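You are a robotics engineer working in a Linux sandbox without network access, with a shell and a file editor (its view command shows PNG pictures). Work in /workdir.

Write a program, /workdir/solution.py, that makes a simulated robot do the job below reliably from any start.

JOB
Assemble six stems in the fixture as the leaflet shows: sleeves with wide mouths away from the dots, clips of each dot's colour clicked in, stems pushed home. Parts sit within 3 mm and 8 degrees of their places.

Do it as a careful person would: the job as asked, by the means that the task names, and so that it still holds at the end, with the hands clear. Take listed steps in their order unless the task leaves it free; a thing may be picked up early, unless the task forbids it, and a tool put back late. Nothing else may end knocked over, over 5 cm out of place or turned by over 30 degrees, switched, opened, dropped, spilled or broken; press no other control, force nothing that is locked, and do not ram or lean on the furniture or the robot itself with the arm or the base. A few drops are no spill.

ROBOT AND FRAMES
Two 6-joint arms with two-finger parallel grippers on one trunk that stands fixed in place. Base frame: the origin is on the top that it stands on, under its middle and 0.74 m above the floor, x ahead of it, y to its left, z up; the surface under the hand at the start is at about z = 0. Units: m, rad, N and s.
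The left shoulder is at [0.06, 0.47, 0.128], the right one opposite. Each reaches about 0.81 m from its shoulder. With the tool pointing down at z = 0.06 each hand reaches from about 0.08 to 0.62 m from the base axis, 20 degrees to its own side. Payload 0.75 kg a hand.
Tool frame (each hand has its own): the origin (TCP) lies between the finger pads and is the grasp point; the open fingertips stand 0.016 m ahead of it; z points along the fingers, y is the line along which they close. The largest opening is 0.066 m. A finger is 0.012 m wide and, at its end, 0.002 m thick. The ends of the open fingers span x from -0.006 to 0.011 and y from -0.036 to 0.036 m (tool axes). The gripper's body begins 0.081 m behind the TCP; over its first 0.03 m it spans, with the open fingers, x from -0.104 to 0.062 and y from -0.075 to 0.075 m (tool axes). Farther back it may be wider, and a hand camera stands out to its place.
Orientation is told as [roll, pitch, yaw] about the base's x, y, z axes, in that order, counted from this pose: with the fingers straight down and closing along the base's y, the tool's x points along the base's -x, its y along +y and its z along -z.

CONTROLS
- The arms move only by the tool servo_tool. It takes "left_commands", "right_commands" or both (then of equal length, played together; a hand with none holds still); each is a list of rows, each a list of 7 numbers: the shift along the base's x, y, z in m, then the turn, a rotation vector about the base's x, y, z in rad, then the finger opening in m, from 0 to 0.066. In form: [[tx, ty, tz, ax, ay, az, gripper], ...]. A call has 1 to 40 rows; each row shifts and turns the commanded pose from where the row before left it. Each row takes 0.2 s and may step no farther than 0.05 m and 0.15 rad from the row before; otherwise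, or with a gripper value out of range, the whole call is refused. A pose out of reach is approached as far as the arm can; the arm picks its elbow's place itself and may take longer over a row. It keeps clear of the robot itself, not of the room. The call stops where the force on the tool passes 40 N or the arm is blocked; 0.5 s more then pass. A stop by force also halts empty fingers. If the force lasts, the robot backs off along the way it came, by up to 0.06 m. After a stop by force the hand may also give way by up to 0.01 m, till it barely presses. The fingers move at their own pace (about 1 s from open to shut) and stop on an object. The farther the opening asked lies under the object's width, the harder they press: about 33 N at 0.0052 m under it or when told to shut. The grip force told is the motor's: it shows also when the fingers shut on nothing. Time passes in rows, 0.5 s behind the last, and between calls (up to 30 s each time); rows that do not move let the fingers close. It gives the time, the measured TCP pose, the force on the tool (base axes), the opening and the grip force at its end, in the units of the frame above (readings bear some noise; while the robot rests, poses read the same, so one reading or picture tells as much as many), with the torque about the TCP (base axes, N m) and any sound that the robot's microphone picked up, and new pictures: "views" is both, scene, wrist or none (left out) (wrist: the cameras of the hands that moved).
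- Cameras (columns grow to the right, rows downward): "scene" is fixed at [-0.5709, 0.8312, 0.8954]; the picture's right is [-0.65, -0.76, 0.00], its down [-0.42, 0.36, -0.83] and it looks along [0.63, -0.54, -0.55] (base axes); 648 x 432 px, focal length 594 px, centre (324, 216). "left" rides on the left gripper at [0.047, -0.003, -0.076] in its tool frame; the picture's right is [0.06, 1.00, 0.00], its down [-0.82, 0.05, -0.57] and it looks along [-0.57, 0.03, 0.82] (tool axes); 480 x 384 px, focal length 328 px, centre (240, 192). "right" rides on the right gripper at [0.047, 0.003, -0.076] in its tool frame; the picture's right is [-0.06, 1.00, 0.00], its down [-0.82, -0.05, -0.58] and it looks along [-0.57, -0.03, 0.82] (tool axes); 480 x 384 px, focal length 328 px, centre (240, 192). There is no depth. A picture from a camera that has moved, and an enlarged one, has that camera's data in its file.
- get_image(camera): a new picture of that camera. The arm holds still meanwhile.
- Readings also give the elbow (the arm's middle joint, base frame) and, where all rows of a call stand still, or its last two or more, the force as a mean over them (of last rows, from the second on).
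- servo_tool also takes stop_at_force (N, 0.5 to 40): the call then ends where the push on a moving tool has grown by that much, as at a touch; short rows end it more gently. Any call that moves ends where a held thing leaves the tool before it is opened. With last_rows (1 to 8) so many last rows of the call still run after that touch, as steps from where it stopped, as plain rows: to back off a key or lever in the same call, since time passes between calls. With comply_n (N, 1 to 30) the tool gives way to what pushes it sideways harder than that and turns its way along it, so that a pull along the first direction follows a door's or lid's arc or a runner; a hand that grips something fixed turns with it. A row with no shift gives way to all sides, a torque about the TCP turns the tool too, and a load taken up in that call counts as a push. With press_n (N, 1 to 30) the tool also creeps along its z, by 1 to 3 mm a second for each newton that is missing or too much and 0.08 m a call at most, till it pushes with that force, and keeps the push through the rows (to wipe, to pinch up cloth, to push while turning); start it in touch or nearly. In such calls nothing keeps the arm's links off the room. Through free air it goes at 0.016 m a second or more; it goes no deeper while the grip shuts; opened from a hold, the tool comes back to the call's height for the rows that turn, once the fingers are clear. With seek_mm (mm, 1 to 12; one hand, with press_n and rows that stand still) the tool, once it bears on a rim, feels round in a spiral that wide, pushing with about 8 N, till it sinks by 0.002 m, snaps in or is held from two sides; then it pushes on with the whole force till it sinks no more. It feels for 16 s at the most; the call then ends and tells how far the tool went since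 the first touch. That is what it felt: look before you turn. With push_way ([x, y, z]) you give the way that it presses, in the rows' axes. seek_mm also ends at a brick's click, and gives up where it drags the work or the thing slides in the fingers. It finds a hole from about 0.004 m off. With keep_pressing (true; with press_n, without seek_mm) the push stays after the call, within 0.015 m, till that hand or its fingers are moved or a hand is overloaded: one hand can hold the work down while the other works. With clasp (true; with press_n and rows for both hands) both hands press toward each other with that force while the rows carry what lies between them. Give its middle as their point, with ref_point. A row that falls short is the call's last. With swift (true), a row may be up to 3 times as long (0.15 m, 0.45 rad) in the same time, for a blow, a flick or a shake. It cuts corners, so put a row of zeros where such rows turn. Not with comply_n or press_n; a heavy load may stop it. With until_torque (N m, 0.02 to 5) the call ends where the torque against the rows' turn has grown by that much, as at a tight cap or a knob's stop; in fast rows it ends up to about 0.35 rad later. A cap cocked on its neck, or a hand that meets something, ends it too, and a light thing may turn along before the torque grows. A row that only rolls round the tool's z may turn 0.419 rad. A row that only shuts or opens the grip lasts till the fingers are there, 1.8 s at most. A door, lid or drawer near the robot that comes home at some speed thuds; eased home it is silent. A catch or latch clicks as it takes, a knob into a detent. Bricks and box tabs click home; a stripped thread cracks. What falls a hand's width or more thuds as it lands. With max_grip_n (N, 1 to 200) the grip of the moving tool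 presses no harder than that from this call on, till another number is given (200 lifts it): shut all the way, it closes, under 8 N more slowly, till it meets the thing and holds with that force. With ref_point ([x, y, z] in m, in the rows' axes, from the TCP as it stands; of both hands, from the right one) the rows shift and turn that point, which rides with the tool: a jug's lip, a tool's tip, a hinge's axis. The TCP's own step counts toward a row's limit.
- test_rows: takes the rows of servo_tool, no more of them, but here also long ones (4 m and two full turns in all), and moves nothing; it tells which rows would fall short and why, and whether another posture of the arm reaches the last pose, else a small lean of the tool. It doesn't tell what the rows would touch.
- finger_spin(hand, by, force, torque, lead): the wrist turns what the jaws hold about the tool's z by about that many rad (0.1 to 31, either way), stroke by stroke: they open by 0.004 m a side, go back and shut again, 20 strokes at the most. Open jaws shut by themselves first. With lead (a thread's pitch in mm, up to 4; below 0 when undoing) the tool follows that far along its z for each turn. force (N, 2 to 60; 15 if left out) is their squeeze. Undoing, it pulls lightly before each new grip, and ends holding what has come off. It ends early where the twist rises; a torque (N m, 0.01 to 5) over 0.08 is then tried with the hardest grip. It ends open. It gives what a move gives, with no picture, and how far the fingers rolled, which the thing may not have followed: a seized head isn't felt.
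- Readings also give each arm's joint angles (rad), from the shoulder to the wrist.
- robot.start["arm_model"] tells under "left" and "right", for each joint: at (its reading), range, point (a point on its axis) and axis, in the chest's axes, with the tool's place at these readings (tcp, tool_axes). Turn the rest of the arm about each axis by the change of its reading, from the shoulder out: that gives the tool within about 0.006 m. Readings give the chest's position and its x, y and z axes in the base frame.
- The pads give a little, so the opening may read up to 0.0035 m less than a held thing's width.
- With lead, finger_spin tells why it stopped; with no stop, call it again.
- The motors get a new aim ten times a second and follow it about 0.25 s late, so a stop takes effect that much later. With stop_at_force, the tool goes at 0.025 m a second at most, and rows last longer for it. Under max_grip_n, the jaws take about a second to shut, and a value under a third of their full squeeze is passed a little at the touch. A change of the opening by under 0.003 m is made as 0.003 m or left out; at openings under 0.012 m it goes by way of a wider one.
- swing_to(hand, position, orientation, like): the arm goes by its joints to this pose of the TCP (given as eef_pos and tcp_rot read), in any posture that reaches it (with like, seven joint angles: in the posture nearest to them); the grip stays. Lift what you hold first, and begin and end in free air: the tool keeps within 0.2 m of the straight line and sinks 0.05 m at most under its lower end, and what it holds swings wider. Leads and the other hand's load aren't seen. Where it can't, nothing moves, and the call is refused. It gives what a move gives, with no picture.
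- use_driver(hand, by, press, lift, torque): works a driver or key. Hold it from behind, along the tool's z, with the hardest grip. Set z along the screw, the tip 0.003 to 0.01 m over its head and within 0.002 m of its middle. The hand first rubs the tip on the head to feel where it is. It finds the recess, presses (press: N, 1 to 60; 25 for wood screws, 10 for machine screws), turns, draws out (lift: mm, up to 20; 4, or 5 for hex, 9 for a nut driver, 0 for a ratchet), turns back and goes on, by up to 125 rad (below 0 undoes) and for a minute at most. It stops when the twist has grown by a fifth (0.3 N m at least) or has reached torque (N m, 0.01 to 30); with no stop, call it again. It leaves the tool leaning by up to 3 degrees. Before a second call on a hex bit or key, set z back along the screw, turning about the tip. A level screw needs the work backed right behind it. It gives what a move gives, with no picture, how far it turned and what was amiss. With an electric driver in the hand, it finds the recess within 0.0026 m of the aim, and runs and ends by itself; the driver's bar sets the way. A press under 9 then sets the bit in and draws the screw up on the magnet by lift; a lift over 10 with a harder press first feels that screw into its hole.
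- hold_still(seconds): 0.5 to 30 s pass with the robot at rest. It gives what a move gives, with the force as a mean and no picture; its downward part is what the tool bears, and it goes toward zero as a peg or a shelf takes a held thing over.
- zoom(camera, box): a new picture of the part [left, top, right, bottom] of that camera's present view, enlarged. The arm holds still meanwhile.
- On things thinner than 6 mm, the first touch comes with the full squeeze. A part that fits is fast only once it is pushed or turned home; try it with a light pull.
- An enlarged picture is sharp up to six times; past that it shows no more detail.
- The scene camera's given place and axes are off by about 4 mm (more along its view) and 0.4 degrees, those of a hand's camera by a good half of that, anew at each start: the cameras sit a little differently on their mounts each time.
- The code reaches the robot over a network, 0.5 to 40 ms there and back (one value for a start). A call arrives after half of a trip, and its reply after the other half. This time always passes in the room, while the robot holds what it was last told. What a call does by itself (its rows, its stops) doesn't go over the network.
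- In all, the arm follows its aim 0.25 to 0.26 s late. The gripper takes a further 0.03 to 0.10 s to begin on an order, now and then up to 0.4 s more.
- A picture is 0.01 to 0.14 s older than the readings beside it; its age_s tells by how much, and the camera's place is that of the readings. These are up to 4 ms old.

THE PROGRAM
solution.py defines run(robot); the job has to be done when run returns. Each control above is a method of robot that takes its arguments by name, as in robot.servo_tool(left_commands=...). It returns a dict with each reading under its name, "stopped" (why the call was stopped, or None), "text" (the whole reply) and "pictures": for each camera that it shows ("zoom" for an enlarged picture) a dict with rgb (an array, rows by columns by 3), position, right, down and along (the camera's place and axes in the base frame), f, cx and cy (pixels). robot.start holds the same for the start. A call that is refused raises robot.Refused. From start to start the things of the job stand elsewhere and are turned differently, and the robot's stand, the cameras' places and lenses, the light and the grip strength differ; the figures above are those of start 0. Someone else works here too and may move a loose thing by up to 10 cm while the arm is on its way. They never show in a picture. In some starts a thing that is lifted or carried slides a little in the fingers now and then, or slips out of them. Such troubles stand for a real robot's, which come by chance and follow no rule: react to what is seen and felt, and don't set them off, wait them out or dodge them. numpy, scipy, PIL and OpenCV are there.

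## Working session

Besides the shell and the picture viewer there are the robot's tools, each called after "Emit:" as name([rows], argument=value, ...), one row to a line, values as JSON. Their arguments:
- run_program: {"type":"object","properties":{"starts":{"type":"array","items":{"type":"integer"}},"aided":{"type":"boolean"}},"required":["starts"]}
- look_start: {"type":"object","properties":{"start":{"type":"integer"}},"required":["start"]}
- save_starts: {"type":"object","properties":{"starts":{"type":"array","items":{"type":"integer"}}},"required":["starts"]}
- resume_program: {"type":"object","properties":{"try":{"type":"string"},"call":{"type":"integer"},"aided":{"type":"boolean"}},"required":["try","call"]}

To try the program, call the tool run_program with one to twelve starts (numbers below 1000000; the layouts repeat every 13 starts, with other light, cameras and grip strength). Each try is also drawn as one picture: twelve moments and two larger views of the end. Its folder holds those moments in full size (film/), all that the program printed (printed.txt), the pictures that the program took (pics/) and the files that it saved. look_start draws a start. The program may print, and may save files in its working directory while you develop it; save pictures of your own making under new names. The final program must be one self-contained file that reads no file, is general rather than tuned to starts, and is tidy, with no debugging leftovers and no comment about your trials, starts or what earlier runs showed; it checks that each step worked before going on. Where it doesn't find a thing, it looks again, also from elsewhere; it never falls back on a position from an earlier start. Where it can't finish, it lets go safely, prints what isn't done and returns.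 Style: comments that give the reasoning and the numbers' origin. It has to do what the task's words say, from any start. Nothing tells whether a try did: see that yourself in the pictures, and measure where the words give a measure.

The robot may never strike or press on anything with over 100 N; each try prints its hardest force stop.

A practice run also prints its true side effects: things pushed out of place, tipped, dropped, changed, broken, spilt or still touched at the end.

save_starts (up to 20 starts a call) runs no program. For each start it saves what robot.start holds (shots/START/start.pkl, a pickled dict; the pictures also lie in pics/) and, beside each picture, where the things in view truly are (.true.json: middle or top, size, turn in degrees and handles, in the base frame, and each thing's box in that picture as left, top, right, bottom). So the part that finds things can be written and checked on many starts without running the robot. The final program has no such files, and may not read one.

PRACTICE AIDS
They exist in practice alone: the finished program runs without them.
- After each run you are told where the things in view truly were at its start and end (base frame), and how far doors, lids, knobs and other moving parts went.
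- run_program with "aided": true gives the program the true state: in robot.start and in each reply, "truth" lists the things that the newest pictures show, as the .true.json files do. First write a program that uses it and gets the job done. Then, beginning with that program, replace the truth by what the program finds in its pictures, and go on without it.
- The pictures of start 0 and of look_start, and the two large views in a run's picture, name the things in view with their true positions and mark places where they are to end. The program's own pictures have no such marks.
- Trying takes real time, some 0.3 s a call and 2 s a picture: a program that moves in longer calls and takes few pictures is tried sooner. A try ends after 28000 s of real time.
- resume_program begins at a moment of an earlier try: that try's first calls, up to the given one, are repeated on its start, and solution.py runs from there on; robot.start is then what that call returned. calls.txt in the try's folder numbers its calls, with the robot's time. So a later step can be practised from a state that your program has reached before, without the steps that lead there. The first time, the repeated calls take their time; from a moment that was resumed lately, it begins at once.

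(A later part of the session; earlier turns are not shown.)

```bash
cd /workdir; sed -n 381,730p dev/p6_job.py
```

```text
        """The arm that holds a part of this kind ready for these places; it fetches one unless
        it still does. One that has given trouble twice is put down and taken afresh."""
        self.holds[kind.name] = self.plan.holds(kind, places)
        for _ in range(16):
            arm = self.busy
            if arm.load and arm.load.kind is kind and arm.grasp.square and arm.troubles < 2:
                return arm
            if arm.load:
                self.put_down(arm, self.holds[arm.load.kind.name])
            choice = self.choose(kind)
            if choice:
                self.pick(*choice)
            else:
                self.search(kind)
        raise Mishap(f"no {kind.name} can be taken")

    def see_load(self, arm, picture, loose):
        arm.check_grip()
        kind, arm.held = arm.load.kind, pinched(arm.held)
        if not kind.fits(arm.width):
            arm.grasp = arm.grasp._replace(square=False)
            raise Mishap(f"the {kind.name} has turned in the fingers")
        # The fingers hide too much of a clip to tell a slide from a chance fit, but it can't be far off.
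        held = arm.locate_held(picture, kind.shape, arm.follow_tip(picture) if kind is STEM else arm.held, loose,
                               slides=1 if arm.load.small else 3)
        if held is not None:
            arm.held = held
        elif not arm.load.small:
            raise Mishap(f"the {kind.name} can't be made out between the fingers")

    def bring(self, arm, place, bay, height):
        """Carry the load over its place and take bearings from a row of the bay's posts."""
        arm.check_grip()
        hand = shift(z=height) @ place @ inv(arm.held)
        hands = [arm.aimed(hand, np.array([bay.x, y, POSTS])) for y in (-48, 48)]
        self.travel(arm, self.plan.easiest(arm, sorted(hands, key=lambda other: norm(gap(hand, other))) + [hand]))
        picture = arm.picture()
        if not arm.load.small:
            self.see_load(arm, picture, spread(2, 0.7, 2, 1, 4, 1.5))
        if not self.see_fixture(arm, picture):
            raise Mishap("the fixture can't be made out")
        return picture

    def let_go(self, arm, rise, opening=None):
        arm.relax()
        arm.grip(opening or arm.grasp.opening)
        arm.load = None
        arm.go(arm.hand @ shift(z=-rise), 15)

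    def look_at(self, arm, point, z):
        """Open wide, rise to this height and take a picture of the point."""
        arm.opening = 66.0
        hand = raised(arm.hand, z)
        arm.go(self.plan.easiest(arm, [arm.aimed(hand, point), hand, shift(*(arm.base[:3, 1] * np.sign(arm.pivots[0, 1]) * 40)) @ hand]))
        picture = arm.picture()
        self.see_fixture(arm, picture)
        return picture

    # ---- the sleeves

    def fit_sleeve(self, bay):
        arm = self.fetch(SLEEVE, [bay.seat, bay.seat @ shift(z=26) @ turn(y=-TILT)])
        self.bring(arm, bay.seat @ turn(y=-TILT), bay, 50)
        self.seat_sleeve(arm, bay.seat)
        self.let_go(arm, 30)
        self.check_sleeve(arm, self.look_at(arm, bay.seat[:3, 3] + 20 * arm.hand[:3, 0] * (1, 1, 0), CRUISE), bay)
        self.plan.bench.append((bay.seat, (-56, -20, -40), (56, 20, 19)))       # with room for its clip

    def seat_sleeve(self, arm, seat):
        """The cradle leaves 0.7 mm at the ends, less than the arm's scatter. So the wide end goes
        in first, on a slant that brings it up to its stops. Pressed down there, the sleeve levels
        between the pads; were the hand to level it, joints would turn back and make it swerve."""
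        def hand_at(x, z):
            return seat @ shift(x, aside, z) @ turn(y=-TILT) @ inv(arm.held)

        def miss():
            return (inv(seat) @ arm.hand @ arm.held)[:3, 3]

        # At the stops the soft arm gives way round its shoulder. The posts leave it 1.4 mm for
        # that: a sleeve that is pressed on to one rolls over. So aim against it, or come again.
        aside = 0.5 * np.sign(arm.pivots[0, 1])
        for _ in range(3):
            for x, z, pace in ((10, 27, 20), (6.5, 18, 8), (3, 11, 4)):
                arm.go(hand_at(x, z), pace)
            arm.go(hand_at(-2.5, 5), 3, touching=True)
            if abs(miss()[1]) < 1.4 and miss()[0] > -3:
                break
            aside -= 0.4 * miss()[1]
        # Once it is nearly down and sinks no more, a harder push could only twist it in the fingers.
        for _ in range(4):
            height = miss()[2]
            if height < 1:
                break
            arm.lean(-4 * UP - 1.5 * seat[:3, 0])
            if height - 0.4 < miss()[2] < 3:
                break
        if miss()[2] > 4 or miss()[0] < -3.5:
            raise Mishap("the sleeve is caught on the posts")

    def check_sleeve(self, arm, picture, bay):
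        place = self.see_fitted(arm, picture, SLEEVE, [bay.seat @ turn(x=roll * DEG) for roll in (0, -30, 30)],
                                spread(1.5, 1.5, 1.5, 8, 2, 2), bay.sleeve)
        if not near(place, bay.seat, spread(2, 2, 2.5, 6, 2.5, 2.5)):
            bay.sleeve, bay.home = None, False
            self.plan.loose.append(Part(SLEEVE, bay.seat if place is None else place))
            raise Mishap("the sleeve does not sit in its cradle")
        bay.sleeve = place

    # ---- the clips

    def fit_clip(self, bay):
        kind = CLIPS[bay.colour]
        arm = self.fetch(kind, [shift(z=z) @ bay.pocket for z in (2, 22)])
        self.resee_sleeve(arm, self.bring(arm, bay.pocket, bay, 34), bay, spread(0.7, 0.7, 0.3, 1.5, 0.3, 0.5))
        arm.sounds = ""
        self.lay_clip(arm, bay)
        clip = self.see_clip(arm, bay)
        # On the pocket's rim a clip lies askew or off its middle; its tilt is hard to see. It
        # has to lie truer to be pressed a second time.
        for limits in (spread(2, 2.2, 3, 15, 16, 7), spread(1.2, 1.5, 3, 15, 16, 5)):
            if not near(clip, bay.pocket, limits):
                break
            if "snap" in arm.sounds or self.press(arm, clip):
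                bay.clip, bay.clicked = bay.pocket @ shift(z=-CLIP_PROUD), True
                return
            arm.grip(kind.opening)
            clip = self.see_clip(arm, bay)
        if clip is None:
            self.find_lost(arm, kind, bay.pocket)
        else:
            self.plan.loose.append(Part(kind, shift(z=1) @ clip))       # as high as the rim would hold it
        raise Mishap("the clip has not clicked in")

    def lay_clip(self, arm, bay):
        """The pocket leaves 1 mm all round, and a little more at the roller's open end. The clip
        is set down firmly, lest it drop and hop."""
        for z in (17, 10):
            arm.go(shift(z=z) @ bay.pocket @ inv(arm.held), 15)
        picture = arm.picture()
        self.see_load(arm, picture, spread(0.5, 0.3, 0.8, 1, 2, 1))
        self.resee_sleeve(arm, picture, bay, spread(0.5, 0.5, 0.3, 1, 0.3, 0.3))
        hand = bay.pocket @ shift(0.4) @ inv(arm.held)
        arm.sink(shift(z=6) @ hand)
        arm.settle(shift(z=5) @ hand, (0.8, 2.5))
        arm.sink(shift(z=-1.5) @ hand, touching=True)
        self.let_go(arm, 14)

    def see_clip(self, arm, bay):
        picture = arm.picture()
        self.resee_sleeve(arm, picture, bay, spread(0.7, 0.7, 0.3, 2, 0.3, 0.5))
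        guesses = [bay.pocket, bay.pocket @ turn(z=np.pi)]
        return arm.locate(picture, CLIPS[bay.colour].shape, guesses, spread(2, 1.5, 0.5, 6, 6, 6))

    def press(self, arm, clip):
        """Press on the clip with the shut fingertips, 4 N more at a time, until it clicks. In
        the grip it would only slide."""
        hand = arm.hand
        corner = max(((x, 0, 0) for x in (-5, 5)), key=lambda c: -apply(hand, c)[2])
        corner = np.array(corner) * min(1, abs(hand[2, 0]) / 0.1)
        hand = shift(*(apply(clip, (0, 0, CLIP_MIDDLE)) - apply(hand, corner))) @ hand
        arm.grip(0)
        arm.go(shift(z=5) @ hand, 8)
        arm.settle(shift(z=4) @ hand, (1.2, 2.5), 2)
        arm.sink(shift(z=-1) @ hand)
        for _ in range(7):
            if "snap" not in arm.sounds:
                arm.lean(-4 * UP)
        arm.go(shift(z=25) @ arm.hand, 15)
        return "snap" in arm.sounds

    # ---- the stems

    def fit_stem(self, bay):
        if bay.stem is None:
            self.thread(bay)
        right, left = self.arms
        self.push_home(left, bay)
        while not self.check_stem(left, bay):
            self.roll_stem(right, bay)
            self.push_home(left, bay)
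        bay.home = True
        self.plan.bench.append((bay.stem, (-108, -9, -40), (108, 9, 7)))

    def thread(self, bay):
        def stem_at(tip):
            # Aim 1 mm high: a sleeve that is lifted falls back, one that is pressed is levered out.
            return level(bay.sleeve) @ shift(tip - 108, 0, 1)

        arm = self.fetch(STEM, [shift(z=20) @ stem_at(70), stem_at(-90)])
        # The fingers stop 15 mm short of the sleeve's mouth.
        last = min(85, -66 + 108 - inv(arm.held)[0, 3])
        self.resee_sleeve(arm, self.bring(arm, stem_at(last), bay, 50), bay, spread(0.7, 0.7, 0.3, 1.5, 0.3, 0.5))
        arm.go(shift(z=30) @ stem_at(-95) @ inv(arm.held))
        arm.go(stem_at(-80) @ inv(arm.held), 15)
        for _ in range(3):
            arm.go(stem_at(-68) @ inv(arm.held), 15)
            picture = arm.picture()
            self.see_load(arm, picture, spread(1, 0.5, 0.7, 1, 1, 0.7))
            self.see_fixture(arm, picture)      # first, since the rings of the mouth look alike
            self.resee_sleeve(arm, picture, bay, spread(0.5, 0.5, 0.3, 1, 0.3, 0.3))
            if norm(apply(inv(stem_at(-68)) @ arm.hand @ arm.held, (108, 0, 0))[1:]) < 4:
                break
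        # Only ever forwards: a joint that turns back makes the hand swerve. The steps are
        # short at the mouth, so that a miss is felt before it pushes hard.
        for tip in np.r_[-60, -53, -46, np.linspace(-38, last, 9)]:
            arm.go(stem_at(tip) @ inv(arm.held), 8)
            lag = -(inv(stem_at(tip)) @ arm.hand @ arm.held)[0, 3]
            if lag > 5 and tip < 50:
                for back in np.arange(tip - lag - 12, -90, -15):
                    arm.go(stem_at(back) @ inv(arm.held), 8)
                raise Mishap("the stem is stuck")
        bay.stem = arm.hand @ arm.held
        self.let_go(arm, 18)

    def push_home(self, arm, bay):
        """Push the head with the fingers' front edges, which leaves the stem free to follow the
        bore. Leaning back by 20 degrees makes these edges upright."""
        axis = level(bay.sleeve)
        head = apply(inv(axis) @ bay.stem, (-108, 0, 0))[0]

        def hand_at(x, z=-9):
            return axis @ hand_pose(x, 0, z, 0, -20 * DEG)

        if arm is not self.busy or norm(gap(arm.hand, hand_at(head))[:3]) > 120:
            self.travel(arm, self.plan.above(arm, hand_at(head - 32)))
        arm.opening = 6.0
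        arm.go(hand_at(head - 32, 14))
        for x in np.linspace(min(head - 22, -100), -88, max(int((-88 - head) / 15), 0) + 3):
            arm.go(hand_at(x), 8)
        # The edges are 5 mm ahead of the hand's origin. Stop 1 mm short and lean for the rest:
        # an arm that is just ordered further gives way sideways and rolls the sleeve.
        arm.go(hand_at(HOME - 108 - 6), 8, touching=True)
        arm.lean(7 * axis[:3, 0])
        arm.go(hand_at(-100, 0), 10)
        arm.go(hand_at(-100, 25), 15)
        bay.stem = axis @ shift(HOME, 0, -BORE_PLAY)

    def check_stem(self, arm, bay):
        """Make sure that the stem is home in a seated sleeve. False if it needs rolling."""
        picture = self.look_at(arm, apply(bay.sleeve, (-55, 0, 0)), CRUISE)
        self.check_sleeve(arm, picture, bay)
        home = level(bay.sleeve) @ shift(HOME, 0, -BORE_PLAY)
        place = self.see_fitted(arm, picture, STEM, [home], spread(4, 1, 0.3, 2, 0.2, 1), bay.stem)
        bay.stem = home @ shift(-60) if place is None else place
        # Eight rolls make a whole turn; if none of them has looked right, the pictures are at fault.
        upright = fork_upright(picture, inv(arm.camera) @ bay.stem) or bay.rolls >= 8
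        # Rolled, the collar's corner may catch 5 mm short of home.
        if not near(place, home, spread(2 if upright else 7, 2.5, 2.5, 8, 4, 4)):
            bay.home = False
            raise Mishap("the stem is not home")
        return upright

    def roll_stem(self, arm, bay):
        """The eight-sided shaft may lie on any of its flats. Take its free end on a slant and
        set the hand upright: that rolls it by 40 degrees, and it tips over on to the next flat."""
        def hand_at(roll, end, z=-STEM.depth):
            return level(bay.stem) @ turn(x=roll * DEG) @ hand_pose(70, 0, z, end * DEG)

        bay.rolls += 1
        slant, end = bay.rolling = bay.rolling or min(
            product((-40, 40), (0, 180)), key=lambda way: self.plan.cost(arm, [hand_at(roll, way[1], 30) for roll in (way[0], 0)]))
        arm.opening = 66.0
        self.travel(arm, self.plan.above(arm, hand_at(slant, end, 30)))
        self.see_fixture(arm, arm.picture())
        arm.opening = STEM.opening
        arm.go(hand_at(slant, end, 12), 15)
        arm.go(hand_at(slant, end), 8)
        arm.settle(hand_at(slant, end), (1.2, 2))
        arm.grip(0)
        try:
            arm.go(shift(z=-2) @ hand_at(0, end), 8)        # a little low, since the lower finger has lifted it
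        finally:
            self.let_go(arm, 30, STEM.opening)

    # ---- the whole

    def look_over(self, bay):
        arm = self.arms[1]
        self.travel(arm, level(bay.sleeve, CRUISE) @ hand_pose(-75, pitch=-20 * DEG))
        bay.home = bay.checked = self.check_stem(arm, bay)

    def recover(self):
        """Get the hand into free air, and see where a lost part has got to."""
        arm, lost = self.busy, None
        if arm.load and not arm.holding:
            lost, arm.load = (arm.load.kind, arm.hand @ arm.held), None
        arm.troubles += 1
        arm.bad_poses.append(arm.hand)
        arm.go(self.plan.way_out(arm), 20)
        if lost:
            self.find_lost(arm, *lost)
        for part in list(self.plan.loose):
            if part.floor and not part.score and not arm.load:      # it may have fallen off the rail
                self.look_for(arm, part.kind, part.pose[:3, 3])

    def attempt(self, goal, bay):
        """Do this step in this bay, and before it any earlier one that has come undone."""
        steps = {"sleeve": self.fit_sleeve, "clip": self.fit_clip, "stem": self.fit_stem, "last check": self.look_over}
        mishap = None
        for _ in range(TRIES):
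            try:
                if mishap:
                    self.recover()
                while goal in bay.lacks():
                    step = bay.lacks()[0]
                    for other in self.bays:
                        other.checked &= step == "last check"
                    steps[step](bay)
                return
            except Exception as error:      # a refused call or a singular fit is a mishap like any other
                mishap = error
                print(f"Bay {bay.number + 1}: {mishap}.")
                if self.searches > SEARCHES:
                    break
        raise Mishap(f"bay {bay.number + 1} can't be finished")

    def withdraw(self):
        """Lay down what is still in the fingers, and get clear of the work."""
        for _ in range(3):
            with suppress(Exception):
                if self.busy.load:
                    self.recover()
                if self.busy.load:
                    self.put_down(self.busy, None)
                return self.park(self.busy)

    def run(self):
        """The leaflet's order: the nearest bay whole, then five sleeves, five clips, five stems."""
        first, *others = self.bays
        try:
            self.prepare()
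            for bays in ([first], others):
                for goal, bay in product(("sleeve", "clip", "stem"), bays):
                    self.attempt(goal, bay)
            # Work in one bay may disturb another, so all are looked over, and again after a repair.
            for bay in self.bays[::-1] * 3:
                self.attempt("last check", bay)
        except Exception as error:
            print(f"Giving up: {error}.")
        self.withdraw()
        missing = [f"bay {bay.number + 1} ({', '.join(bay.lacks())})" for bay in self.bays if bay.lacks()]
        print(f"Not done: {', '.join(missing)}." if missing else "All six stems are assembled.")


def run(robot):
    Job(robot).run()
```

```bash
cd /workdir; cat dev/p2_vision.py; sed -n '/^def stem_shape/,/^def /p' dev/p3_shapes.py
```

```text
# ----------------------------------------------------------------------------- pictures

FAINT = 0.03        # a slope of 3 % per pixel is half believed to be an edge: thrice the grain

# Colours as log(red / green), log(blue / green). They lie at least 0.28 apart, and a
# camera's cast shifts them by less than 0.1.
PALETTE = {"grey": (0, -0.03), "table": (-0.2, -0.22), "wood": (0.24, -0.36), "orange": (0.6, -0.66),
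           "red": (0.75, -0.1), "green": (-0.52, -0.44), "blue": (-0.33, 0.42)}


class Picture:
    """A hand camera's picture. Points given to it are in the camera's own frame."""

    def __init__(self, data):
        self.rgb = np.asarray(data["rgb"])
        self.f = data["f"]
        self.centre = np.array([data["cx"], data["cy"]]) - 0.5
        self.size = np.array(self.rgb.shape[1::-1])
        # In logarithms a contrast does not depend on how bright the light is; the offset
        # keeps the grain of dark parts from counting as contrast.
        self.log = cv2.GaussianBlur(np.log(self.rgb.astype(np.float32) + 20), (0, 0), 0.7)
        self.free = np.ones(self.rgb.shape[:2], np.uint8)
        self._maps = self._colours = None

    def project(self, points):
        return points[..., :2] / np.maximum(points[..., 2:], 1) * self.f + self.centre

    def cover(self, polygon):
        """Leave out what lies behind this polygon, and 3 px of blur round it."""
        corners = np.round(self.project(polygon)).astype(np.int32)
        cv2.fillPoly(self.free, [corners], 0)
        cv2.polylines(self.free, [corners], True, 0, 6)

    def shows(self, pixels):
        i = np.clip(np.round(pixels).astype(int), 0, self.size - 1)
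        return (i > 2).all(-1) & (i < self.size - 3).all(-1) & (self.free[i[..., 1], i[..., 0]] > 0)

    def colours(self):
        """For each pixel, the index of the nearest colour of the palette."""
        if self._colours is None:
            log = np.log(cv2.GaussianBlur(self.rgb.astype(np.float32), (0, 0), 1.0) + 10)
            tint = log[..., [0, 2]] - log[..., 1:2]
            self._colours = ((tint[:, :, None] - np.float32(list(PALETTE.values()))) ** 2).sum(3).argmin(2)
        return self._colours

    def share(self, colour, points):
        """What share of these points shows this colour; 0 if hardly any is in view."""
        pixels = self.project(points)
        u, v = np.round(pixels[self.shows(pixels)]).astype(int).T
        return float(np.mean(self.colours()[v, u] == list(PALETTE).index(colour))) if len(u) > len(points) / 4 else 0.0

    def overlap(self, colour, pixels):
        """Intersection over union of these pixels' hull and this colour's patch round it."""
        hull = cv2.convexHull(np.float32(pixels))[:, 0]
        middle = (hull.min(0) + hull.max(0)) / 2
        inner, outer = (cv2.fillPoly(np.zeros_like(self.free), [np.int32(np.round(middle + scale * (hull - middle)))], 1) & self.free
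                        for scale in (1, 2))
        patch = outer & (self.colours() == list(PALETTE).index(colour))
        return (inner & patch).sum() / ((inner | patch).sum() + 1)

    def patches(self, camera, colour, length, width, height):
        """Poses in the world, best first, where a level rectangle of this size has this
        colour and its surroundings have not. Which end is which is left open."""
        like = self.colours() == list(PALETTE).index(colour)
        layers = np.dstack([like * self.free, self.free]).astype(np.float32)
        distance = (height - camera[2, 3]) / camera[2, 2]
        cell = max(distance / 200, min(width / 6, 5))
        count = int(2.2 * distance / cell)
        lens = np.array([[self.f, 0, self.centre[0]], [0, self.f, self.centre[1]], [0, 0, 1]])
        margin = min(0.45 * width + 2, 10)
        boxes = [(int((length + m) / cell) | 1, int((width + m) / cell) | 1) for m in (0, 2 * margin, 4 * margin)]
        found = []
        for yaw in np.linspace(0, np.pi, int(np.clip(2.5 * length / width, 16, 72)), endpoint=False):
            plane = shift(*apply(camera, (0, 0, distance))) @ turn(z=yaw) @ shift(-count * cell / 2, -count * cell / 2)
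            warp = lens @ (inv(camera) @ plane)[:3, [0, 1, 3]] * [cell, cell, 1]
            flat = cv2.warpPerspective(layers, warp, (count, count), flags=cv2.WARP_INVERSE_MAP | cv2.INTER_LINEAR)
            inner, middle, outer = (cv2.boxFilter(flat, -1, box, normalize=False, borderType=cv2.BORDER_CONSTANT)
                                    for box in boxes)
            ring, in_view = outer - middle, inner[..., 1] / np.prod(boxes[0])
            score = (inner[..., 0] / (inner[..., 1] + 1e-3) - ring[..., 0] / (ring[..., 1] + 1e-3)) * np.sqrt(np.abs(in_view))
            score = cv2.GaussianBlur(score * (in_view > 0.5), (0, 0), 0.6)
            for v, u in np.argwhere((score > 0.45) & (score >= cv2.dilate(score, np.ones(boxes[0][::-1])))):
                found.append((score[v, u], plane @ shift(u * cell, v * cell)))
        kept = []
        for _, T in sorted(found, key=lambda item: -item[0]):
            if not any((np.abs(apply(inv(other), T[:3, 3])[:2]) < (0.6 * length, width + 4)).all() for other in kept):
                kept.append(T)
        return kept

    def edge_maps(self):
        """For eight directions, how surely each pixel lies on an edge with that normal."""
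        if self._maps is None:
            gx, gy = cv2.Sobel(self.log, -1, 1, 0) / 8, cv2.Sobel(self.log, -1, 0, 1) / 8
            xx, xy, yy = (gx * gx).mean(2), (gx * gy).mean(2), (gy * gy).mean(2)
            self._maps = []
            for a in np.arange(8) * np.pi / 4:
                swing = (xx - yy) / 2 * np.float32(np.cos(a)) + xy * np.float32(np.sin(a))
                across, along = (np.sqrt(np.maximum((xx + yy) / 2 + s * swing, 0)) for s in (1, -1))
                excess = np.maximum(across - along, 0) ** 2
                self._maps.append(excess / (excess + np.float32(FAINT ** 2)) * self.free)
        return self._maps

    def nearest_edges(self, pixels, normals, sigma):
        """How far along each normal the likeliest edge lies, and how likely it is."""
        reach = np.ceil(2.5 * sigma) + 1
        steps = np.arange(-reach - 1, reach + 1.01, 0.5)
        line = pixels[:, None] + normals[:, None] * steps[:, None]
        beside = normals[:, None, ::-1] * [-1, 1]
        profile = sum(cv2.remap(self.log, (line + s * beside).astype(np.float32), None, cv2.INTER_LINEAR,
                                borderMode=cv2.BORDER_REPLICATE) for s in (-1.5, 0, 1.5)) / 3
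        slope = np.sqrt((((profile[:, 4:] - profile[:, :-4]) / 2) ** 2).mean(2))
        before, here, after = slope[:, :-2], slope[:, 1:-1], slope[:, 2:]
        offsets = steps[3:-3] + 0.25 * (before - after) / np.minimum(before - 2 * here + after, -1e-9)
        peaks = (here >= before) & (here > after) & (here > FAINT / 3) & self.shows(line[:, 3:-3])
        likely = peaks * here ** 2 / (here ** 2 + FAINT ** 2) * np.exp(-0.5 * (offsets / sigma).clip(-9, 9) ** 2)
        best = np.arange(len(pixels)), likely.argmax(1)
        return np.where(likely[best] > 0, offsets[best], 0), likely[best]


class Match:
    """Fits a shape's edges to a picture, starting from a guess of its pose in the camera.

    The guess comes with a covariance along the shape's own axes. Blockers are other things
    (shape, pose in the camera) that may hide parts of it. Afterwards `pose` is the result,
    `information` what the picture alone tells about it, `score` the share of the edges in
    view that are there, `seen` their number and `whole` their share of all that face the camera."""

    def __init__(self, picture, shape, guess, covariance, blockers=()):
        self.picture, self.shape, self.blockers = picture, shape, blockers
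        self.guess, self.covariance = guess, covariance
        self.pose, self.information = guess, np.zeros((6, 6))
        self.score, self.seen, self.whole, self.merit = 0.0, 0, 0.0, -np.inf
        for start, sigma in self._starts():
            self._refine(start, sigma)

    def _unblocked(self, points):
        keep = points[:, 2] > 20
        for shape, place in self.blockers:
            keep &= ~shape.hides(apply(inv(place), points), inv(place)[:3, 3], 0.7)
        return keep

    def _view(self, T):
        """The edge points in sight: pixels, normals, and the pixels' derivatives by a twist."""
        edges = self.shape.edges(inv(T)[:3, 3])
        edges = edges[self._unblocked(apply(T, edges[:, :3]))]
        points = apply(T, edges[:, :3])
        pixels = self.picture.project(points)
        lens = np.concatenate([np.tile(np.eye(2), (len(points), 1, 1)), -points[:, :2, None] / points[:, 2:, None]], 2)
        by_shift = lens @ T[:3, :3] * (self.picture.f / points[:, 2, None, None])
        tangents = (by_shift @ edges[:, 3:, None])[..., 0]
        normals = tangents[:, ::-1] * [1, -1] / (np.linalg.norm(tangents, axis=1, keepdims=True) + 1e-9)
        return pixels, normals, np.concatenate([by_shift, np.cross(edges[:, None, :3], by_shift)], 2)

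    def _starts(self):
        """Where the guess is looser than an edge search can span, try a grid of poses within
        2.5 sigma, each at every shift in the picture, and start from the best few."""
        pixels, normals, slopes = self._view(self.guess)
        inside = self.picture.shows(pixels)
        if inside.sum() < 10:
            return []
        root = np.linalg.cholesky(self.covariance)
        slopes = slopes[inside] @ root
        across = (normals[inside, None] @ slopes)[:, 0]
        if norm(across) / np.sqrt(len(across)) < 1.2:
            return [(self.guess, 2.0)]
        shifting = slopes.mean(0)
        others = np.linalg.svd(shifting)[2][2:].T
        _, sizes, modes = np.linalg.svd(across @ others / np.sqrt(len(across)), full_matrices=False)
        pitch = 2.0
        while np.prod(2 * np.floor(2.5 * sizes / pitch) + 1) > 130:
            pitch *= 1.1
        axes = [np.arange(-np.floor(2.5 * s / pitch), np.floor(2.5 * s / pitch) + 1) * pitch / max(s, 1e-9) for s in sizes]
        grid = np.stack(np.meshgrid(*axes), -1).reshape(-1, 4)
        grid = grid[np.linalg.norm(grid, axis=1) < 3] @ modes @ others.T
        reach = int(min(3 * np.linalg.norm(shifting, axis=1).max() + 2, 60))
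        maps = [np.pad(cv2.GaussianBlur(m, (0, 0), 0.5 * pitch), 2 * reach) for m in self.picture.edge_maps()]
        moves = np.stack(np.meshgrid(*[np.arange(-reach, reach + 1)] * 2), -1) @ np.linalg.pinv(shifting).T
        found = []
        for deviation in grid:
            pixels, normals, _ = self._view(self.guess @ untwist(root @ deviation))
            kinds = np.round(np.arctan2(normals[:, 1], normals[:, 0]) * 8 / np.pi).astype(int) % 8
            close = ((pixels > -reach) & (pixels < self.picture.size + reach - 1)).all(1)
            stride = close.sum() // 250 + 1
            votes = np.zeros(moves.shape[:2], np.float32)
            for (u, v), kind in zip(np.round(pixels[close][::stride]).astype(int) + reach, kinds[close][::stride]):
                votes += maps[kind][v:v + 2 * reach + 1, u:u + 2 * reach + 1]
            votes *= stride * np.exp(-0.01 * ((moves + deviation) ** 2).sum(2))
            best = np.unravel_index(votes.argmax(), votes.shape)
            found.append((votes[best], deviation + moves[best]))
        found.sort(key=lambda item: -item[0])
        return [(self.guess @ untwist(root @ deviation), 1.2 * pitch) for _, deviation in found[:4]]

    def _refine(self, T, first_sigma):
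        """Gauss-Newton steps on the edges' offsets, with an ever narrower search."""
        # A seventh unknown is how many pixels fatter shade and blur make the thing look,
        # lest that be taken for its being nearer.
        stiffness, fat = block_diag(np.linalg.inv(self.covariance), 1 / 0.5 ** 2), 0.0
        for sigma in np.r_[np.geomspace(first_sigma, 1.0, 6), 1.0, 1.0]:
            outline, normals, slopes = self._view(T)
            inside = self.picture.shows(outline)
            if inside.sum() < 10:
                return
            pixels, normals = outline[inside], normals[inside]
            outward = np.sign(((pixels - pixels.mean(0)) * normals).sum(1))
            offsets, likely = self.picture.nearest_edges(pixels + fat * outward[:, None] * normals, normals, sigma)
            rows = np.c_[(normals[:, None] @ slopes[inside])[:, 0], outward]
            deviation, step = np.r_[twist(inv(self.guess) @ T), fat], np.zeros(7)
            # Neighbouring points err alike, so together they count as 40 at most, of 0.4 px each.
            trust = likely * min(1, 40 / len(rows)) / 0.4 ** 2
            for _ in range(3):
                weights = trust / (1 + ((offsets - rows @ step) / (0.7 * sigma)) ** 2)
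                normal = rows.T * weights @ rows
                step = np.linalg.solve(normal + stiffness, rows.T @ (weights * offsets) - stiffness @ deviation)
            T, fat = T @ untwist(step[:6]), fat + step[6]
        information = normal[:6, :6] - np.outer(normal[6, :6], normal[6, :6]) / (normal[6, 6] + stiffness[6, 6])
        # A long thing may be fitted to a shadow, but then the table shows through it.
        core = apply(T, self.shape.core)
        score, weight = likely.mean() * (1 - self.picture.share("table", core[self._unblocked(core)])), len(likely)
        # A clip's edges are much the same from all sides, so its colour has to decide.
        # Glare may wash out half of it, though.
        if self.shape.faces:
            share, shading = self._likeness(T)
            score *= min(1, 2 * share)
            weight = self.picture.overlap(self.shape.colour, outline) ** 3 * (max(share, 0.5) * shading) ** 2
        merit = weight * score ** 2 * np.exp(-0.005 * deviation @ stiffness @ deviation)
        if merit > self.merit:
            self.pose, self.information, self.merit = T, information, merit
            self.score, self.seen, self.whole = score, len(likely), inside.mean()

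    def _likeness(self, T):
        """From 0 to 1, how well the colour of the faces in sight fits, and how well their shades."""
        eye, samples, misfits = inv(T)[:3, 3], [], []
        for normal, face in self.shape.faces:
            points = apply(T, face[:, :3])
            pixels = self.picture.project(points)
            keep = self.picture.shows(pixels) & self._unblocked(points)
            if normal @ eye > 0.45 * norm(eye) and keep.sum() > 3:
                u, v = np.round(pixels[keep]).astype(int).T
                misfit = self.picture.log[v, u].mean(1) - face[keep, 3]
                samples += list(points[keep])
                misfits += list(misfit - misfit.mean())
        if not samples:
            return 0.0, 0.0
        # Shadows and gloss alone make a misfit of about 0.15.
        return self.picture.share(self.shape.colour, np.array(samples)), 1 / (1 + (max(np.std(misfits) - 0.15, 0) / 0.2) ** 2)
def stem_shape():
    """x runs from the forked head to the tip; the fork's slot is upright."""
    shape = Shape("orange", 90)
    profile = [(108, 2.7), (106, 4.5), (-68.8, 4.5), (-72.3, 7.0), (-75.9, 5.8), (-85.0, 5.8)]
    for a, b, count in zip(profile, profile[1:], (2, 45, 2, 2, 4)):
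        shape.tube(*a, *b, count)
    # The long sides say nothing about where the stem ends, so the few edges across it count more.
    shape.ring(108, 2.7, 30)
    shape.ring(106, 4.5, 50)
    shape.ring(-72.3, 7.0, 16, 90)
    for a, b, y0, y1, z, counts in ((-85.0, -92.9, -8.2, 8.2, 5.0, [2, 6, 2, 6]),       # the collar
                                    (-92.9, -108, 2.9, 7.25, 4.8, [5, 2, 5]),           # the prongs
                                    (-92.9, -108, -2.9, -7.25, 4.8, [5, 2, 5])):
        shape.box((a, y0, -z), (b, y1, z))
        for s in (-1, 1):
            shape.chain([(a, y0, s * z), (b, y0, s * z), (b, y1, s * z), (a, y1, s * z)], counts)
        for y in (y0, y1):
            shape.line((b, y, -z), (b, y, z), 3)
    return shape


def clip_shape(colour):
```

```bash
cd /workdir; sed -n '/^class Arm/,$p' dev/p4_arm.py; cat dev/x24.py
```

```text
class Arm:
    def __init__(self, robot, side):
        self.robot, self.side = robot, side
        model, chest = robot.start["arm_model"][side], np.array(robot.start["chest position"])
        self.axes = np.array([np.array(model["axis"][j]) / norm(model["axis"][j]) for j in JOINTS])
        self.pivots = (np.array(model["point"])[JOINTS] + chest) * 1000
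        self.limits = np.vstack([np.add(SWING, (-0.03, 0.03)), np.array(model["range"])[JOINTS[1:]]])
        self.home_q = np.array(model["at"])[JOINTS]
        self.home = axes_pose(model["tool_axes"], (np.array(model["tcp"]) + chest) * 1000)
        self.wrist = apply(inv(self.home @ FINGERTIPS), self.pivots[4])     # in the hand's frame
        self.mount = MOUNTS[side]
        self.lens = None                    # any whole picture of this camera
        self.base = np.eye(4)               # the robot's base frame in the world
        self.state, self.doubt = np.zeros(26), np.diag(DOUBT ** 2)
        self.opening = 66.0                 # as last ordered
        self.q = self.home_q
        self.lead = np.zeros(6)             # how far each joint's aim is ahead of the joint
        self.load = None                    # the part between the fingers,
        self.held = self.grasp = None       # its pose in the hand's frame, how it was taken,
        self.troubles = 0                   # and the mishaps since
        self.sounds = ""
        self.balked = False                 # whether the last move was cut short by the robot's body
        self.bad_poses = []                 # of the hand, where something went wrong
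        self._note(robot.start)

    # ---- where the hand is

    def _note(self, reply):
        side = self.side
        q = np.array(reply[side + "_joint angles"])[JOINTS]
        # What the model can't explain fades over about half a radian of joint travel.
        keep = np.ones(26)
        keep[LOCAL] = np.exp(-norm(q - self.q) / 0.6)
        self.state = self.state * keep
        self.doubt = self.doubt * np.outer(keep, keep) + np.diag((1 - keep ** 2) * DOUBT ** 2)
        self.q = q
        R = Rotation.from_euler("xyz", reply[side + "_tcp_rot"]).as_matrix() @ DOWN
        # The pose is read more finely than the joints, so the difference is carried along.
        self.finer = gap(self._chain(q)[0], pose(R, np.array(reply[side + "_eef_pos"]) * 1000))
        self.width = reply[side + "_gripper_width"] * 1000
        self.force = self.base[:3, :3] @ reply[side + "_force"]

    def _chain(self, q):
        """The tool's pose in the base frame for these joint angles, and its Jacobian."""
        R, p, axes, pivots = np.eye(3), np.zeros(3), [], []
        for axis, pivot, angle in zip(self.axes, self.pivots, q - self.home_q):
            axes.append(R @ axis)
            pivots.append(R @ pivot + p)
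            R = R @ cv2.Rodrigues(axis * angle)[0]
            p = pivots[-1] - R @ pivot
        tool = pose(R, p) @ self.home
        return tool, np.vstack([np.cross(axes, tool[:3, 3] - pivots).T, np.transpose(axes)])

    def _true(self, q, state):
        """The hand's pose in the world when the joints read q."""
        bent = q + state[OFFSETS]
        bent[1:3] -= state[SAG] * self._chain(q)[1][2, 1:3] / 600      # by the weight's lever
        tool = nudge(self._chain(bent)[0], self.finer)
        return nudge(untwist(state[STAND]) @ self.base @ tool @ FINGERTIPS @ untwist(state[WRIST]), state[LOCAL])

    @property
    def hand(self):
        return self._true(self.q, self.state)

    @property
    def camera(self):
        return self.hand @ self.mount

    def forearm(self, q):
        """Points along it in the world, from the elbow (60 mm ahead of the shoulder and 300 mm
        above it when that joint reads 0) to the wrist."""
        swing = pose(None, self.pivots[1]) @ turn(z=q[0] * self.axes[0, 2])
        elbow = apply(swing @ turn(y=q[1]), (60, 0, 300))
        wrist = apply(self._chain(q)[0] @ FINGERTIPS, self.wrist)
        return apply(self.base, np.linspace(elbow, wrist, len(GIRTH)))

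    def cramped(self, q):
        """Whether the controls would stop short of this posture. They keep the roots of the
        fingers about 105 mm from the front of the arm's own turret."""
        turret = apply(shift(*self.pivots[0, :2]) @ turn(z=q[0] * self.axes[0, 2]), (39, 0, 76))
        roots = apply(self._chain(q)[0] @ FINGERTIPS, [(-4, -39, -75), (-4, 39, -75)])
        return np.linalg.norm(roots - turret, axis=1).min() < 108

    def anchor(self, base, loose):
        """Move the world's origin: the robot's base frame lies at this pose in it, this surely."""
        self.base = base
        self.doubt[STAND, STAND] += np.diag(loose ** 2)

    def joints_for(self, hand, q=None):
        """The joint readings that put the hand at this pose, or None. The search starts at q,
        or else with the elbow up and the wrist's last joint in mid range."""
        if q is None:
            here = apply(inv(self.base) @ hand, self.wrist) - self.pivots[1]
            q = np.array([np.arctan2(here[1], here[0]) * self.axes[0, 2], 0.3, 1.5, 0, 1.35, 0])
            if not SWING[0] - 0.15 < q[0] < SWING[1] + 0.15:
                return None
            q[5] = twist(inv(self._true(q, self.state)) @ hand)[5] * np.sign(self.axes[5] @ self.home[:3, 2])
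        for _ in range(25):
            error = gap(inv(self.base) @ self._true(q, self.state) @ inv(FINGERTIPS), inv(self.base) @ hand @ inv(FINGERTIPS))
            if norm(error[:3]) < 0.03 and norm(error[3:]) < 2e-4:
                q = np.r_[q[:5], np.angle(np.exp(1j * q[5]))]
                return q if (q > self.limits[:, 0]).all() and (q < self.limits[:, 1]).all() else None
            step = np.linalg.solve(self._chain(q + self.state[OFFSETS])[1], error)
            q = q + step / max(1, np.abs(step).max() / 0.4)
            if q[2] < 0.1:      # the elbow is straight: out of reach
                return None
        return None

    # ---- looking

    def picture(self, point=None):
        """The camera's whole view, or enlarged about a point as if that were 100 mm away."""
        if point is None:
            picture = Picture(self.robot.get_image(camera=self.side)["pictures"][self.side])
        else:
            point = apply(inv(self.camera), point)
            half = self.lens.size / 2 / np.clip(point[2] / 100, 1.1, 5)
            middle = np.clip(self.lens.project(point), half, self.lens.size - half)
            box = [int(round(edge)) for edge in (*(middle - half), *(middle + half))]
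            picture = Picture(self.robot.zoom(camera=self.side, box=box)["pictures"]["zoom"])
        for polygon in finger_shadows(self.width):
            picture.cover(apply(inv(self.mount), polygon))
        return picture

    def find_mount(self):
        """The camera sits a little differently each time; the open fingers show how."""
        picture = self.lens = Picture(self.robot.get_image(camera=self.side)["pictures"][self.side])
        match = Match(picture, finger_shape(self.width), inv(MOUNTS[self.side]),
                      np.diag(spread(2.5, 2, 3, 0.3, 0.3, 0.3) ** 2))
        if match.score > 0.6:
            self.mount = inv(match.pose)
        return match.score > 0.6

    def sight(self, picture, shape, guess, loose, blockers=(), rest=np.eye(4)):
        """Match a thing near the guess (a pose in the world; `loose` is its spread), from
        which it stands off by `rest`. The difference is shared between the thing and the
        filter, by how unsure each is."""
        def seen(x):
            return inv(self._true(self.q, self.state + x[:26]) @ self.mount) @ guess @ untwist(x[26:]) @ rest
        expected = seen(np.zeros(32))
        slopes = np.array([twist(inv(expected) @ seen(d)) for d in np.eye(32) * 1e-4]).T / 1e-4
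        doubt = block_diag(self.doubt, np.diag(loose ** 2))
        joint = slopes @ doubt @ slopes.T + np.diag(spread(0.1, 0.1, 0.1, 0.03, 0.03, 0.03) ** 2)
        view = inv(self.camera)
        match = Match(picture, shape, expected, joint, [(s, view @ T) for s, T in blockers])
        gain, x = doubt @ slopes.T @ np.linalg.inv(joint), np.zeros(32)
        for _ in range(3):
            x = gain @ (twist(inv(seen(x)) @ match.pose) + slopes @ x)
        shrink = match.information @ np.linalg.inv(np.eye(6) + joint @ match.information)
        return Sighting(guess @ untwist(x[26:]) @ rest, match.pose, match.score * (match.seen >= 25), match.whole,
                        max(match.merit, 0), self.state + x[:26], (doubt - doubt @ slopes.T @ shrink @ slopes @ doubt)[:26, :26])

    def believe(self, sighting):
        """The thing's pose in the world, or None. If it is there, the filter learns from it."""
        if sighting.score < ENOUGH:
            return None
        self.state, self.doubt = sighting.state, sighting.doubt
        self.base, self.state[STAND] = untwist(self.state[STAND]) @ self.base, 0
        return sighting.pose

    def locate(self, picture, shape, guesses, loose, blockers=()):
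        return self.believe(max((self.sight(picture, shape, guess, loose, blockers) for guess in guesses), key=lambda s: s.merit))

    def locate_held(self, picture, shape, guess, loose, slides):
        """The same for a thing between the fingers; poses are in the hand's frame. It pivots about
        the pads. It is taken to have slid down or tipped `slides` times as far if that fits clearly better."""
        lever = np.eye(6)
        lever[:3, 3:] = np.cross(inv(guess)[:3, 3] * (1, 0, 0), np.eye(3)).T
        matches = {s: Match(picture, shape, inv(self.mount) @ guess, lever @ np.diag((loose * (1, 1, s, 1, s, 1)) ** 2) @ lever.T)
                   for s in {1, slides}}
        match = matches[slides if matches[slides].merit > 1.1 * matches[1].merit else 1]
        return self.mount @ match.pose if match.score >= ENOUGH - 0.05 and match.seen >= 20 else None

    def follow_tip(self, picture):
        """A stem may have tipped in the fingers, which shows at its far end alone. So raise its
        model about the pads until the top of the tip leaves the stem's colour, which at this
        grazing angle pales to that of wood."""
        pads = shift(inv(self.held)[0, 3])
        for pitch in np.arange(15, -20, -0.2) * DEG:
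            held = self.held @ pads @ turn(y=pitch) @ inv(pads)
            top = apply(inv(self.mount) @ held, [(106.5, y, 4.3) for y in (-2, 0, 2)])
            if picture.share("orange", top) + picture.share("wood", top) == 0:
                return held
        return self.held

    def aimed(self, hand, point):
        """This pose slid sideways until the point shows just short of the fingertips, in the
        part of the picture that the fingers leave free (5 to 25 degrees off the hand's z)."""
        eye, ray = apply(hand, self.mount[:3, 3]), hand[:3, :3] @ (-np.tan(17 * DEG), 0, 1)
        return shift(*(point - eye - ray * (point[2] - eye[2]) / ray[2])) @ hand

    # ---- moving

    def along(self, start, goal):
        """Hand poses and joints about every 40 mm or 0.25 rad of the way that `go` takes."""
        q0, q1 = self.joints_for(start), self.joints_for(goal)
        if q0 is None or q1 is None:
            yield goal, None
            return
        count, q = int(max(norm(gap(start, goal)[:3]) / 40, np.abs(q1 - q0).max() / 0.25)) + 1, q0
        for t in np.arange(1, count + 1) / count:
            hand = pose(self._true(q0 + t * (q1 - q0), self.state)[:3, :3], start[:3, 3] + t * gap(start, goal)[:3])
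            q = self.joints_for(hand, q)
            yield hand, q

    def _steps(self, q0, q1, pace):
        """A straight line for the tool, turned as the joints would turn it, so that the
        wrist goes round the way that it can. `pace` is in mm a row."""
        first, last = self._chain(q0)[0], self._chain(q1)[0]
        count = int(max(norm(last[:3, 3] - first[:3, 3]) / pace, np.abs(q1 - q0).max() / 0.2)) + 1
        while True:
            path = [pose(self._chain(q0 + t * (q1 - q0))[0][:3, :3], first[:3, 3] + t * (last[:3, 3] - first[:3, 3]))
                    for t in np.linspace(0, 1, count + 1)]
            steps = np.array([gap(a, b) for a, b in zip(path, path[1:])])
            if np.linalg.norm(steps[:, 3:], axis=1).max() < 0.14:       # the controls allow 0.15
                return steps
            count += 1 + count // 10

    def _send(self, steps, **options):
        """Play these steps. What the joints don't follow of them is kept in mind as lead."""
        rows = [[*map(float, step[:3] / 1000), *map(float, step[3:]), self.opening / 1000] for step in steps]
        self.lead = self.lead + np.linalg.solve(self._chain(self.q)[1], sum(steps, np.zeros(6)))
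        for i in range(0, len(rows), 40):
            before = self.q
            reply = self.robot.servo_tool(**{self.side + "_commands": rows[i:i + 40]}, views="none", **options)
            self._note(reply)
            self.sounds += str(reply.get("heard") or "")
            self.lead -= self.q - before
            self.balked = "out of reach" in reply["text"]
            if self.balked:
                self.lead = np.clip(self.lead, -SLACK, SLACK)
            if reply["stopped"]:
                self.lead = np.zeros(6)
                self.check_grip()
                raise Mishap(f"the {self.side} arm was stopped")

    def go(self, hand, pace=45.0, touching=False):
        """Move by the difference between where the hand is and this pose. A joint that turns
        back first gets its dead band on top, or the hand would swerve by several mm. In free
        air, what is then still missing is put down to gravity; in touch it is strain, which
        the next move takes off again."""
        before = self.q
        q = self.joints_for(hand, before if norm(gap(self.hand, hand)[3:]) < 0.5 else None)
        if q is None:
            raise Mishap(f"the {self.side} arm can't reach")
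        steps = self._steps(before, q, pace)
        first, last = self._chain(before)[1], self._chain(q)[1]
        going, ending = (np.linalg.solve(J, step) * len(steps) for J, step in ((first, steps[0]), (last, steps[-1])))
        # Friction grows with the weight's lever: 220 mm from the shoulder it is two thirds of that at 470 mm.
        slack = SLACK * min(1, 1 / 3 + abs(last[2, 1]) / 700)
        early = np.where(np.abs(going) > 0.002, np.sign(going) * slack, np.clip(self.lead, -slack, slack))
        late = np.where(np.abs(ending) > 0.02, np.sign(ending) * slack, early)
        # The arm trails its rows and a picture may be 0.14 s old, so still rows let it come to rest.
        still = np.zeros((1 + (pace > 20), 6))
        self._send([*split(first @ (early - self.lead), 25), *steps, *split(last @ (late - early), 25), *still])
        self.lead = q + late - self.q
        if self.balked or not (touching or self.resting):
            self.lead = np.where(np.abs(self.q - before) > 0.005, late, np.clip(self.lead, -slack, slack))
        if norm(gap(self.hand, hand)[:3]) > (5 if self.balked and pace < 20 else 30):
            raise Mishap(f"the {self.side} arm did not get there")

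    def relax(self):
        """Take off all strain, lest the hand spring aside when the fingers open."""
        self._send(split(self._chain(self.q)[1] @ -self.lead, 25))

    def sink(self, hand, pace=4.0, touching=False):
        """A short, nearly vertical move. The wrist takes out the level error by tilting the hand
        a fraction of a degree, so that the big joints with their wide dead bands need not turn back."""
        now, upright = apply(self.hand, self.wrist), apply(hand, self.wrist)
        tilt = np.cross(upright - hand[:3, 3], (now - upright) * (1, 1, 0)) / norm(self.wrist) ** 2
        self.go(nudge(hand, np.r_[0, 0, 0, tilt * min(1, 1.2 * DEG / (norm(tilt) + 1e-9))]), pace, touching)

    def settle(self, hand, within, tries=4):
        """Soft joints with friction stop a millimetre or so off, so go again until the hand is
        close enough. `within` holds the tolerances across the table and in height. False if
        it comes to rest on something instead."""
        for _ in range(tries):
            error = gap(self.hand, hand)
            if self.resting or (norm(error[:2]) < within[0] and abs(error[2]) < within[1]):
                break
            # A height that is good enough is left alone.
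            self.sink(shift(z=-error[2] * (abs(error[2]) < within[1])) @ hand, 8)
        free = not self.resting
        if not free:
            self.relax()
        return free

    def feel(self, way, distance, step=3.0):
        """Advance in steps until the hand touches, and take the last push back. Friction alone
        makes for up to 3 mm of lag or 4 N, but only a touch makes for both, once a first step
        has taken up the joints' dead bands."""
        self.go(shift(*way * 2) @ self.hand, 8)
        start, force, ordered = self.hand[:3, 3], self.force, 0.0
        while ordered < distance:
            self._send([np.r_[self.base[:3, :3].T @ way * step, 0, 0, 0]])
            ordered += step
            lag = ordered - (self.hand[:3, 3] - start) @ way
            if lag + (force - self.force) @ way / 2 > 5:
                return self._send([np.r_[self.base[:3, :3].T @ way * -lag, 0, 0, 0]])

    def lean(self, force):
        """Push with this much more force, until the next `go`. The arm is five times softer
        sideways than outwards, so each joint is wound up by its own share of the load."""
        J = self._chain(self.q)[1]
        force = self.base[:3, :3].T @ force
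        lever = (self._chain(self.q)[0] @ FINGERTIPS)[:3, 3] - self._chain(self.q)[0][:3, 3]
        self._send(split(J @ (J.T @ np.r_[force, np.cross(lever, force)] / GAINS), 8))

    def grip(self, opening, squeeze=200):
        """Open or shut. A row that only changes the grip lasts until the fingers are there."""
        self.opening = float(opening)
        self._send(np.zeros((1, 6)), max_grip_n=squeeze)

    def take(self, part, held, grasp):
        self.load, self.held, self.grasp, self.troubles = part, held, grasp, 0

    @property
    def holding(self):
        return self.width > 4       # half of the thinnest part

    @property
    def resting(self):
        return self.force[2] > 8    # in free air, friction reads as 6 N upwards at most

    def check_grip(self):
        if self.load and not self.holding:
            raise Mishap(f"the {self.load.kind.name} has slipped out")
def main(robot):
    job = load_job(robot, '/workdir/runs/061_start220/ck/clip4.pkl')
    job.attempt('clip', job.bays[4])
    drops = [(-50, -88, 60, 45)]
    for bay, (x, y, z, yaw) in zip(job.bays[5:], drops):
        kind = CLIPS[bay.colour]
        arm = job.fetch(kind, [shift(z=z) @ bay.pocket for z in (2, 22)])
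        hand = min((hand_pose(x, y, z, (yaw + e) * DEG) for e in (0, 180)), key=lambda h: job.plan.cost(arm, [h]))
        job.travel(arm, raised(hand, 90)); arm.go(hand, 15); arm.grip(30); arm.go(raised(hand, 90))
        arm.load = None
        log('TRUTH dropped', [t for t in allthings(robot) if 'cli' in t[0]])
        job.find_lost(arm, kind, shift(x + 30, y - 20, 90))
        job.attempt('clip', bay)
    job.withdraw()
    log('FINAL', allthings(robot))
```

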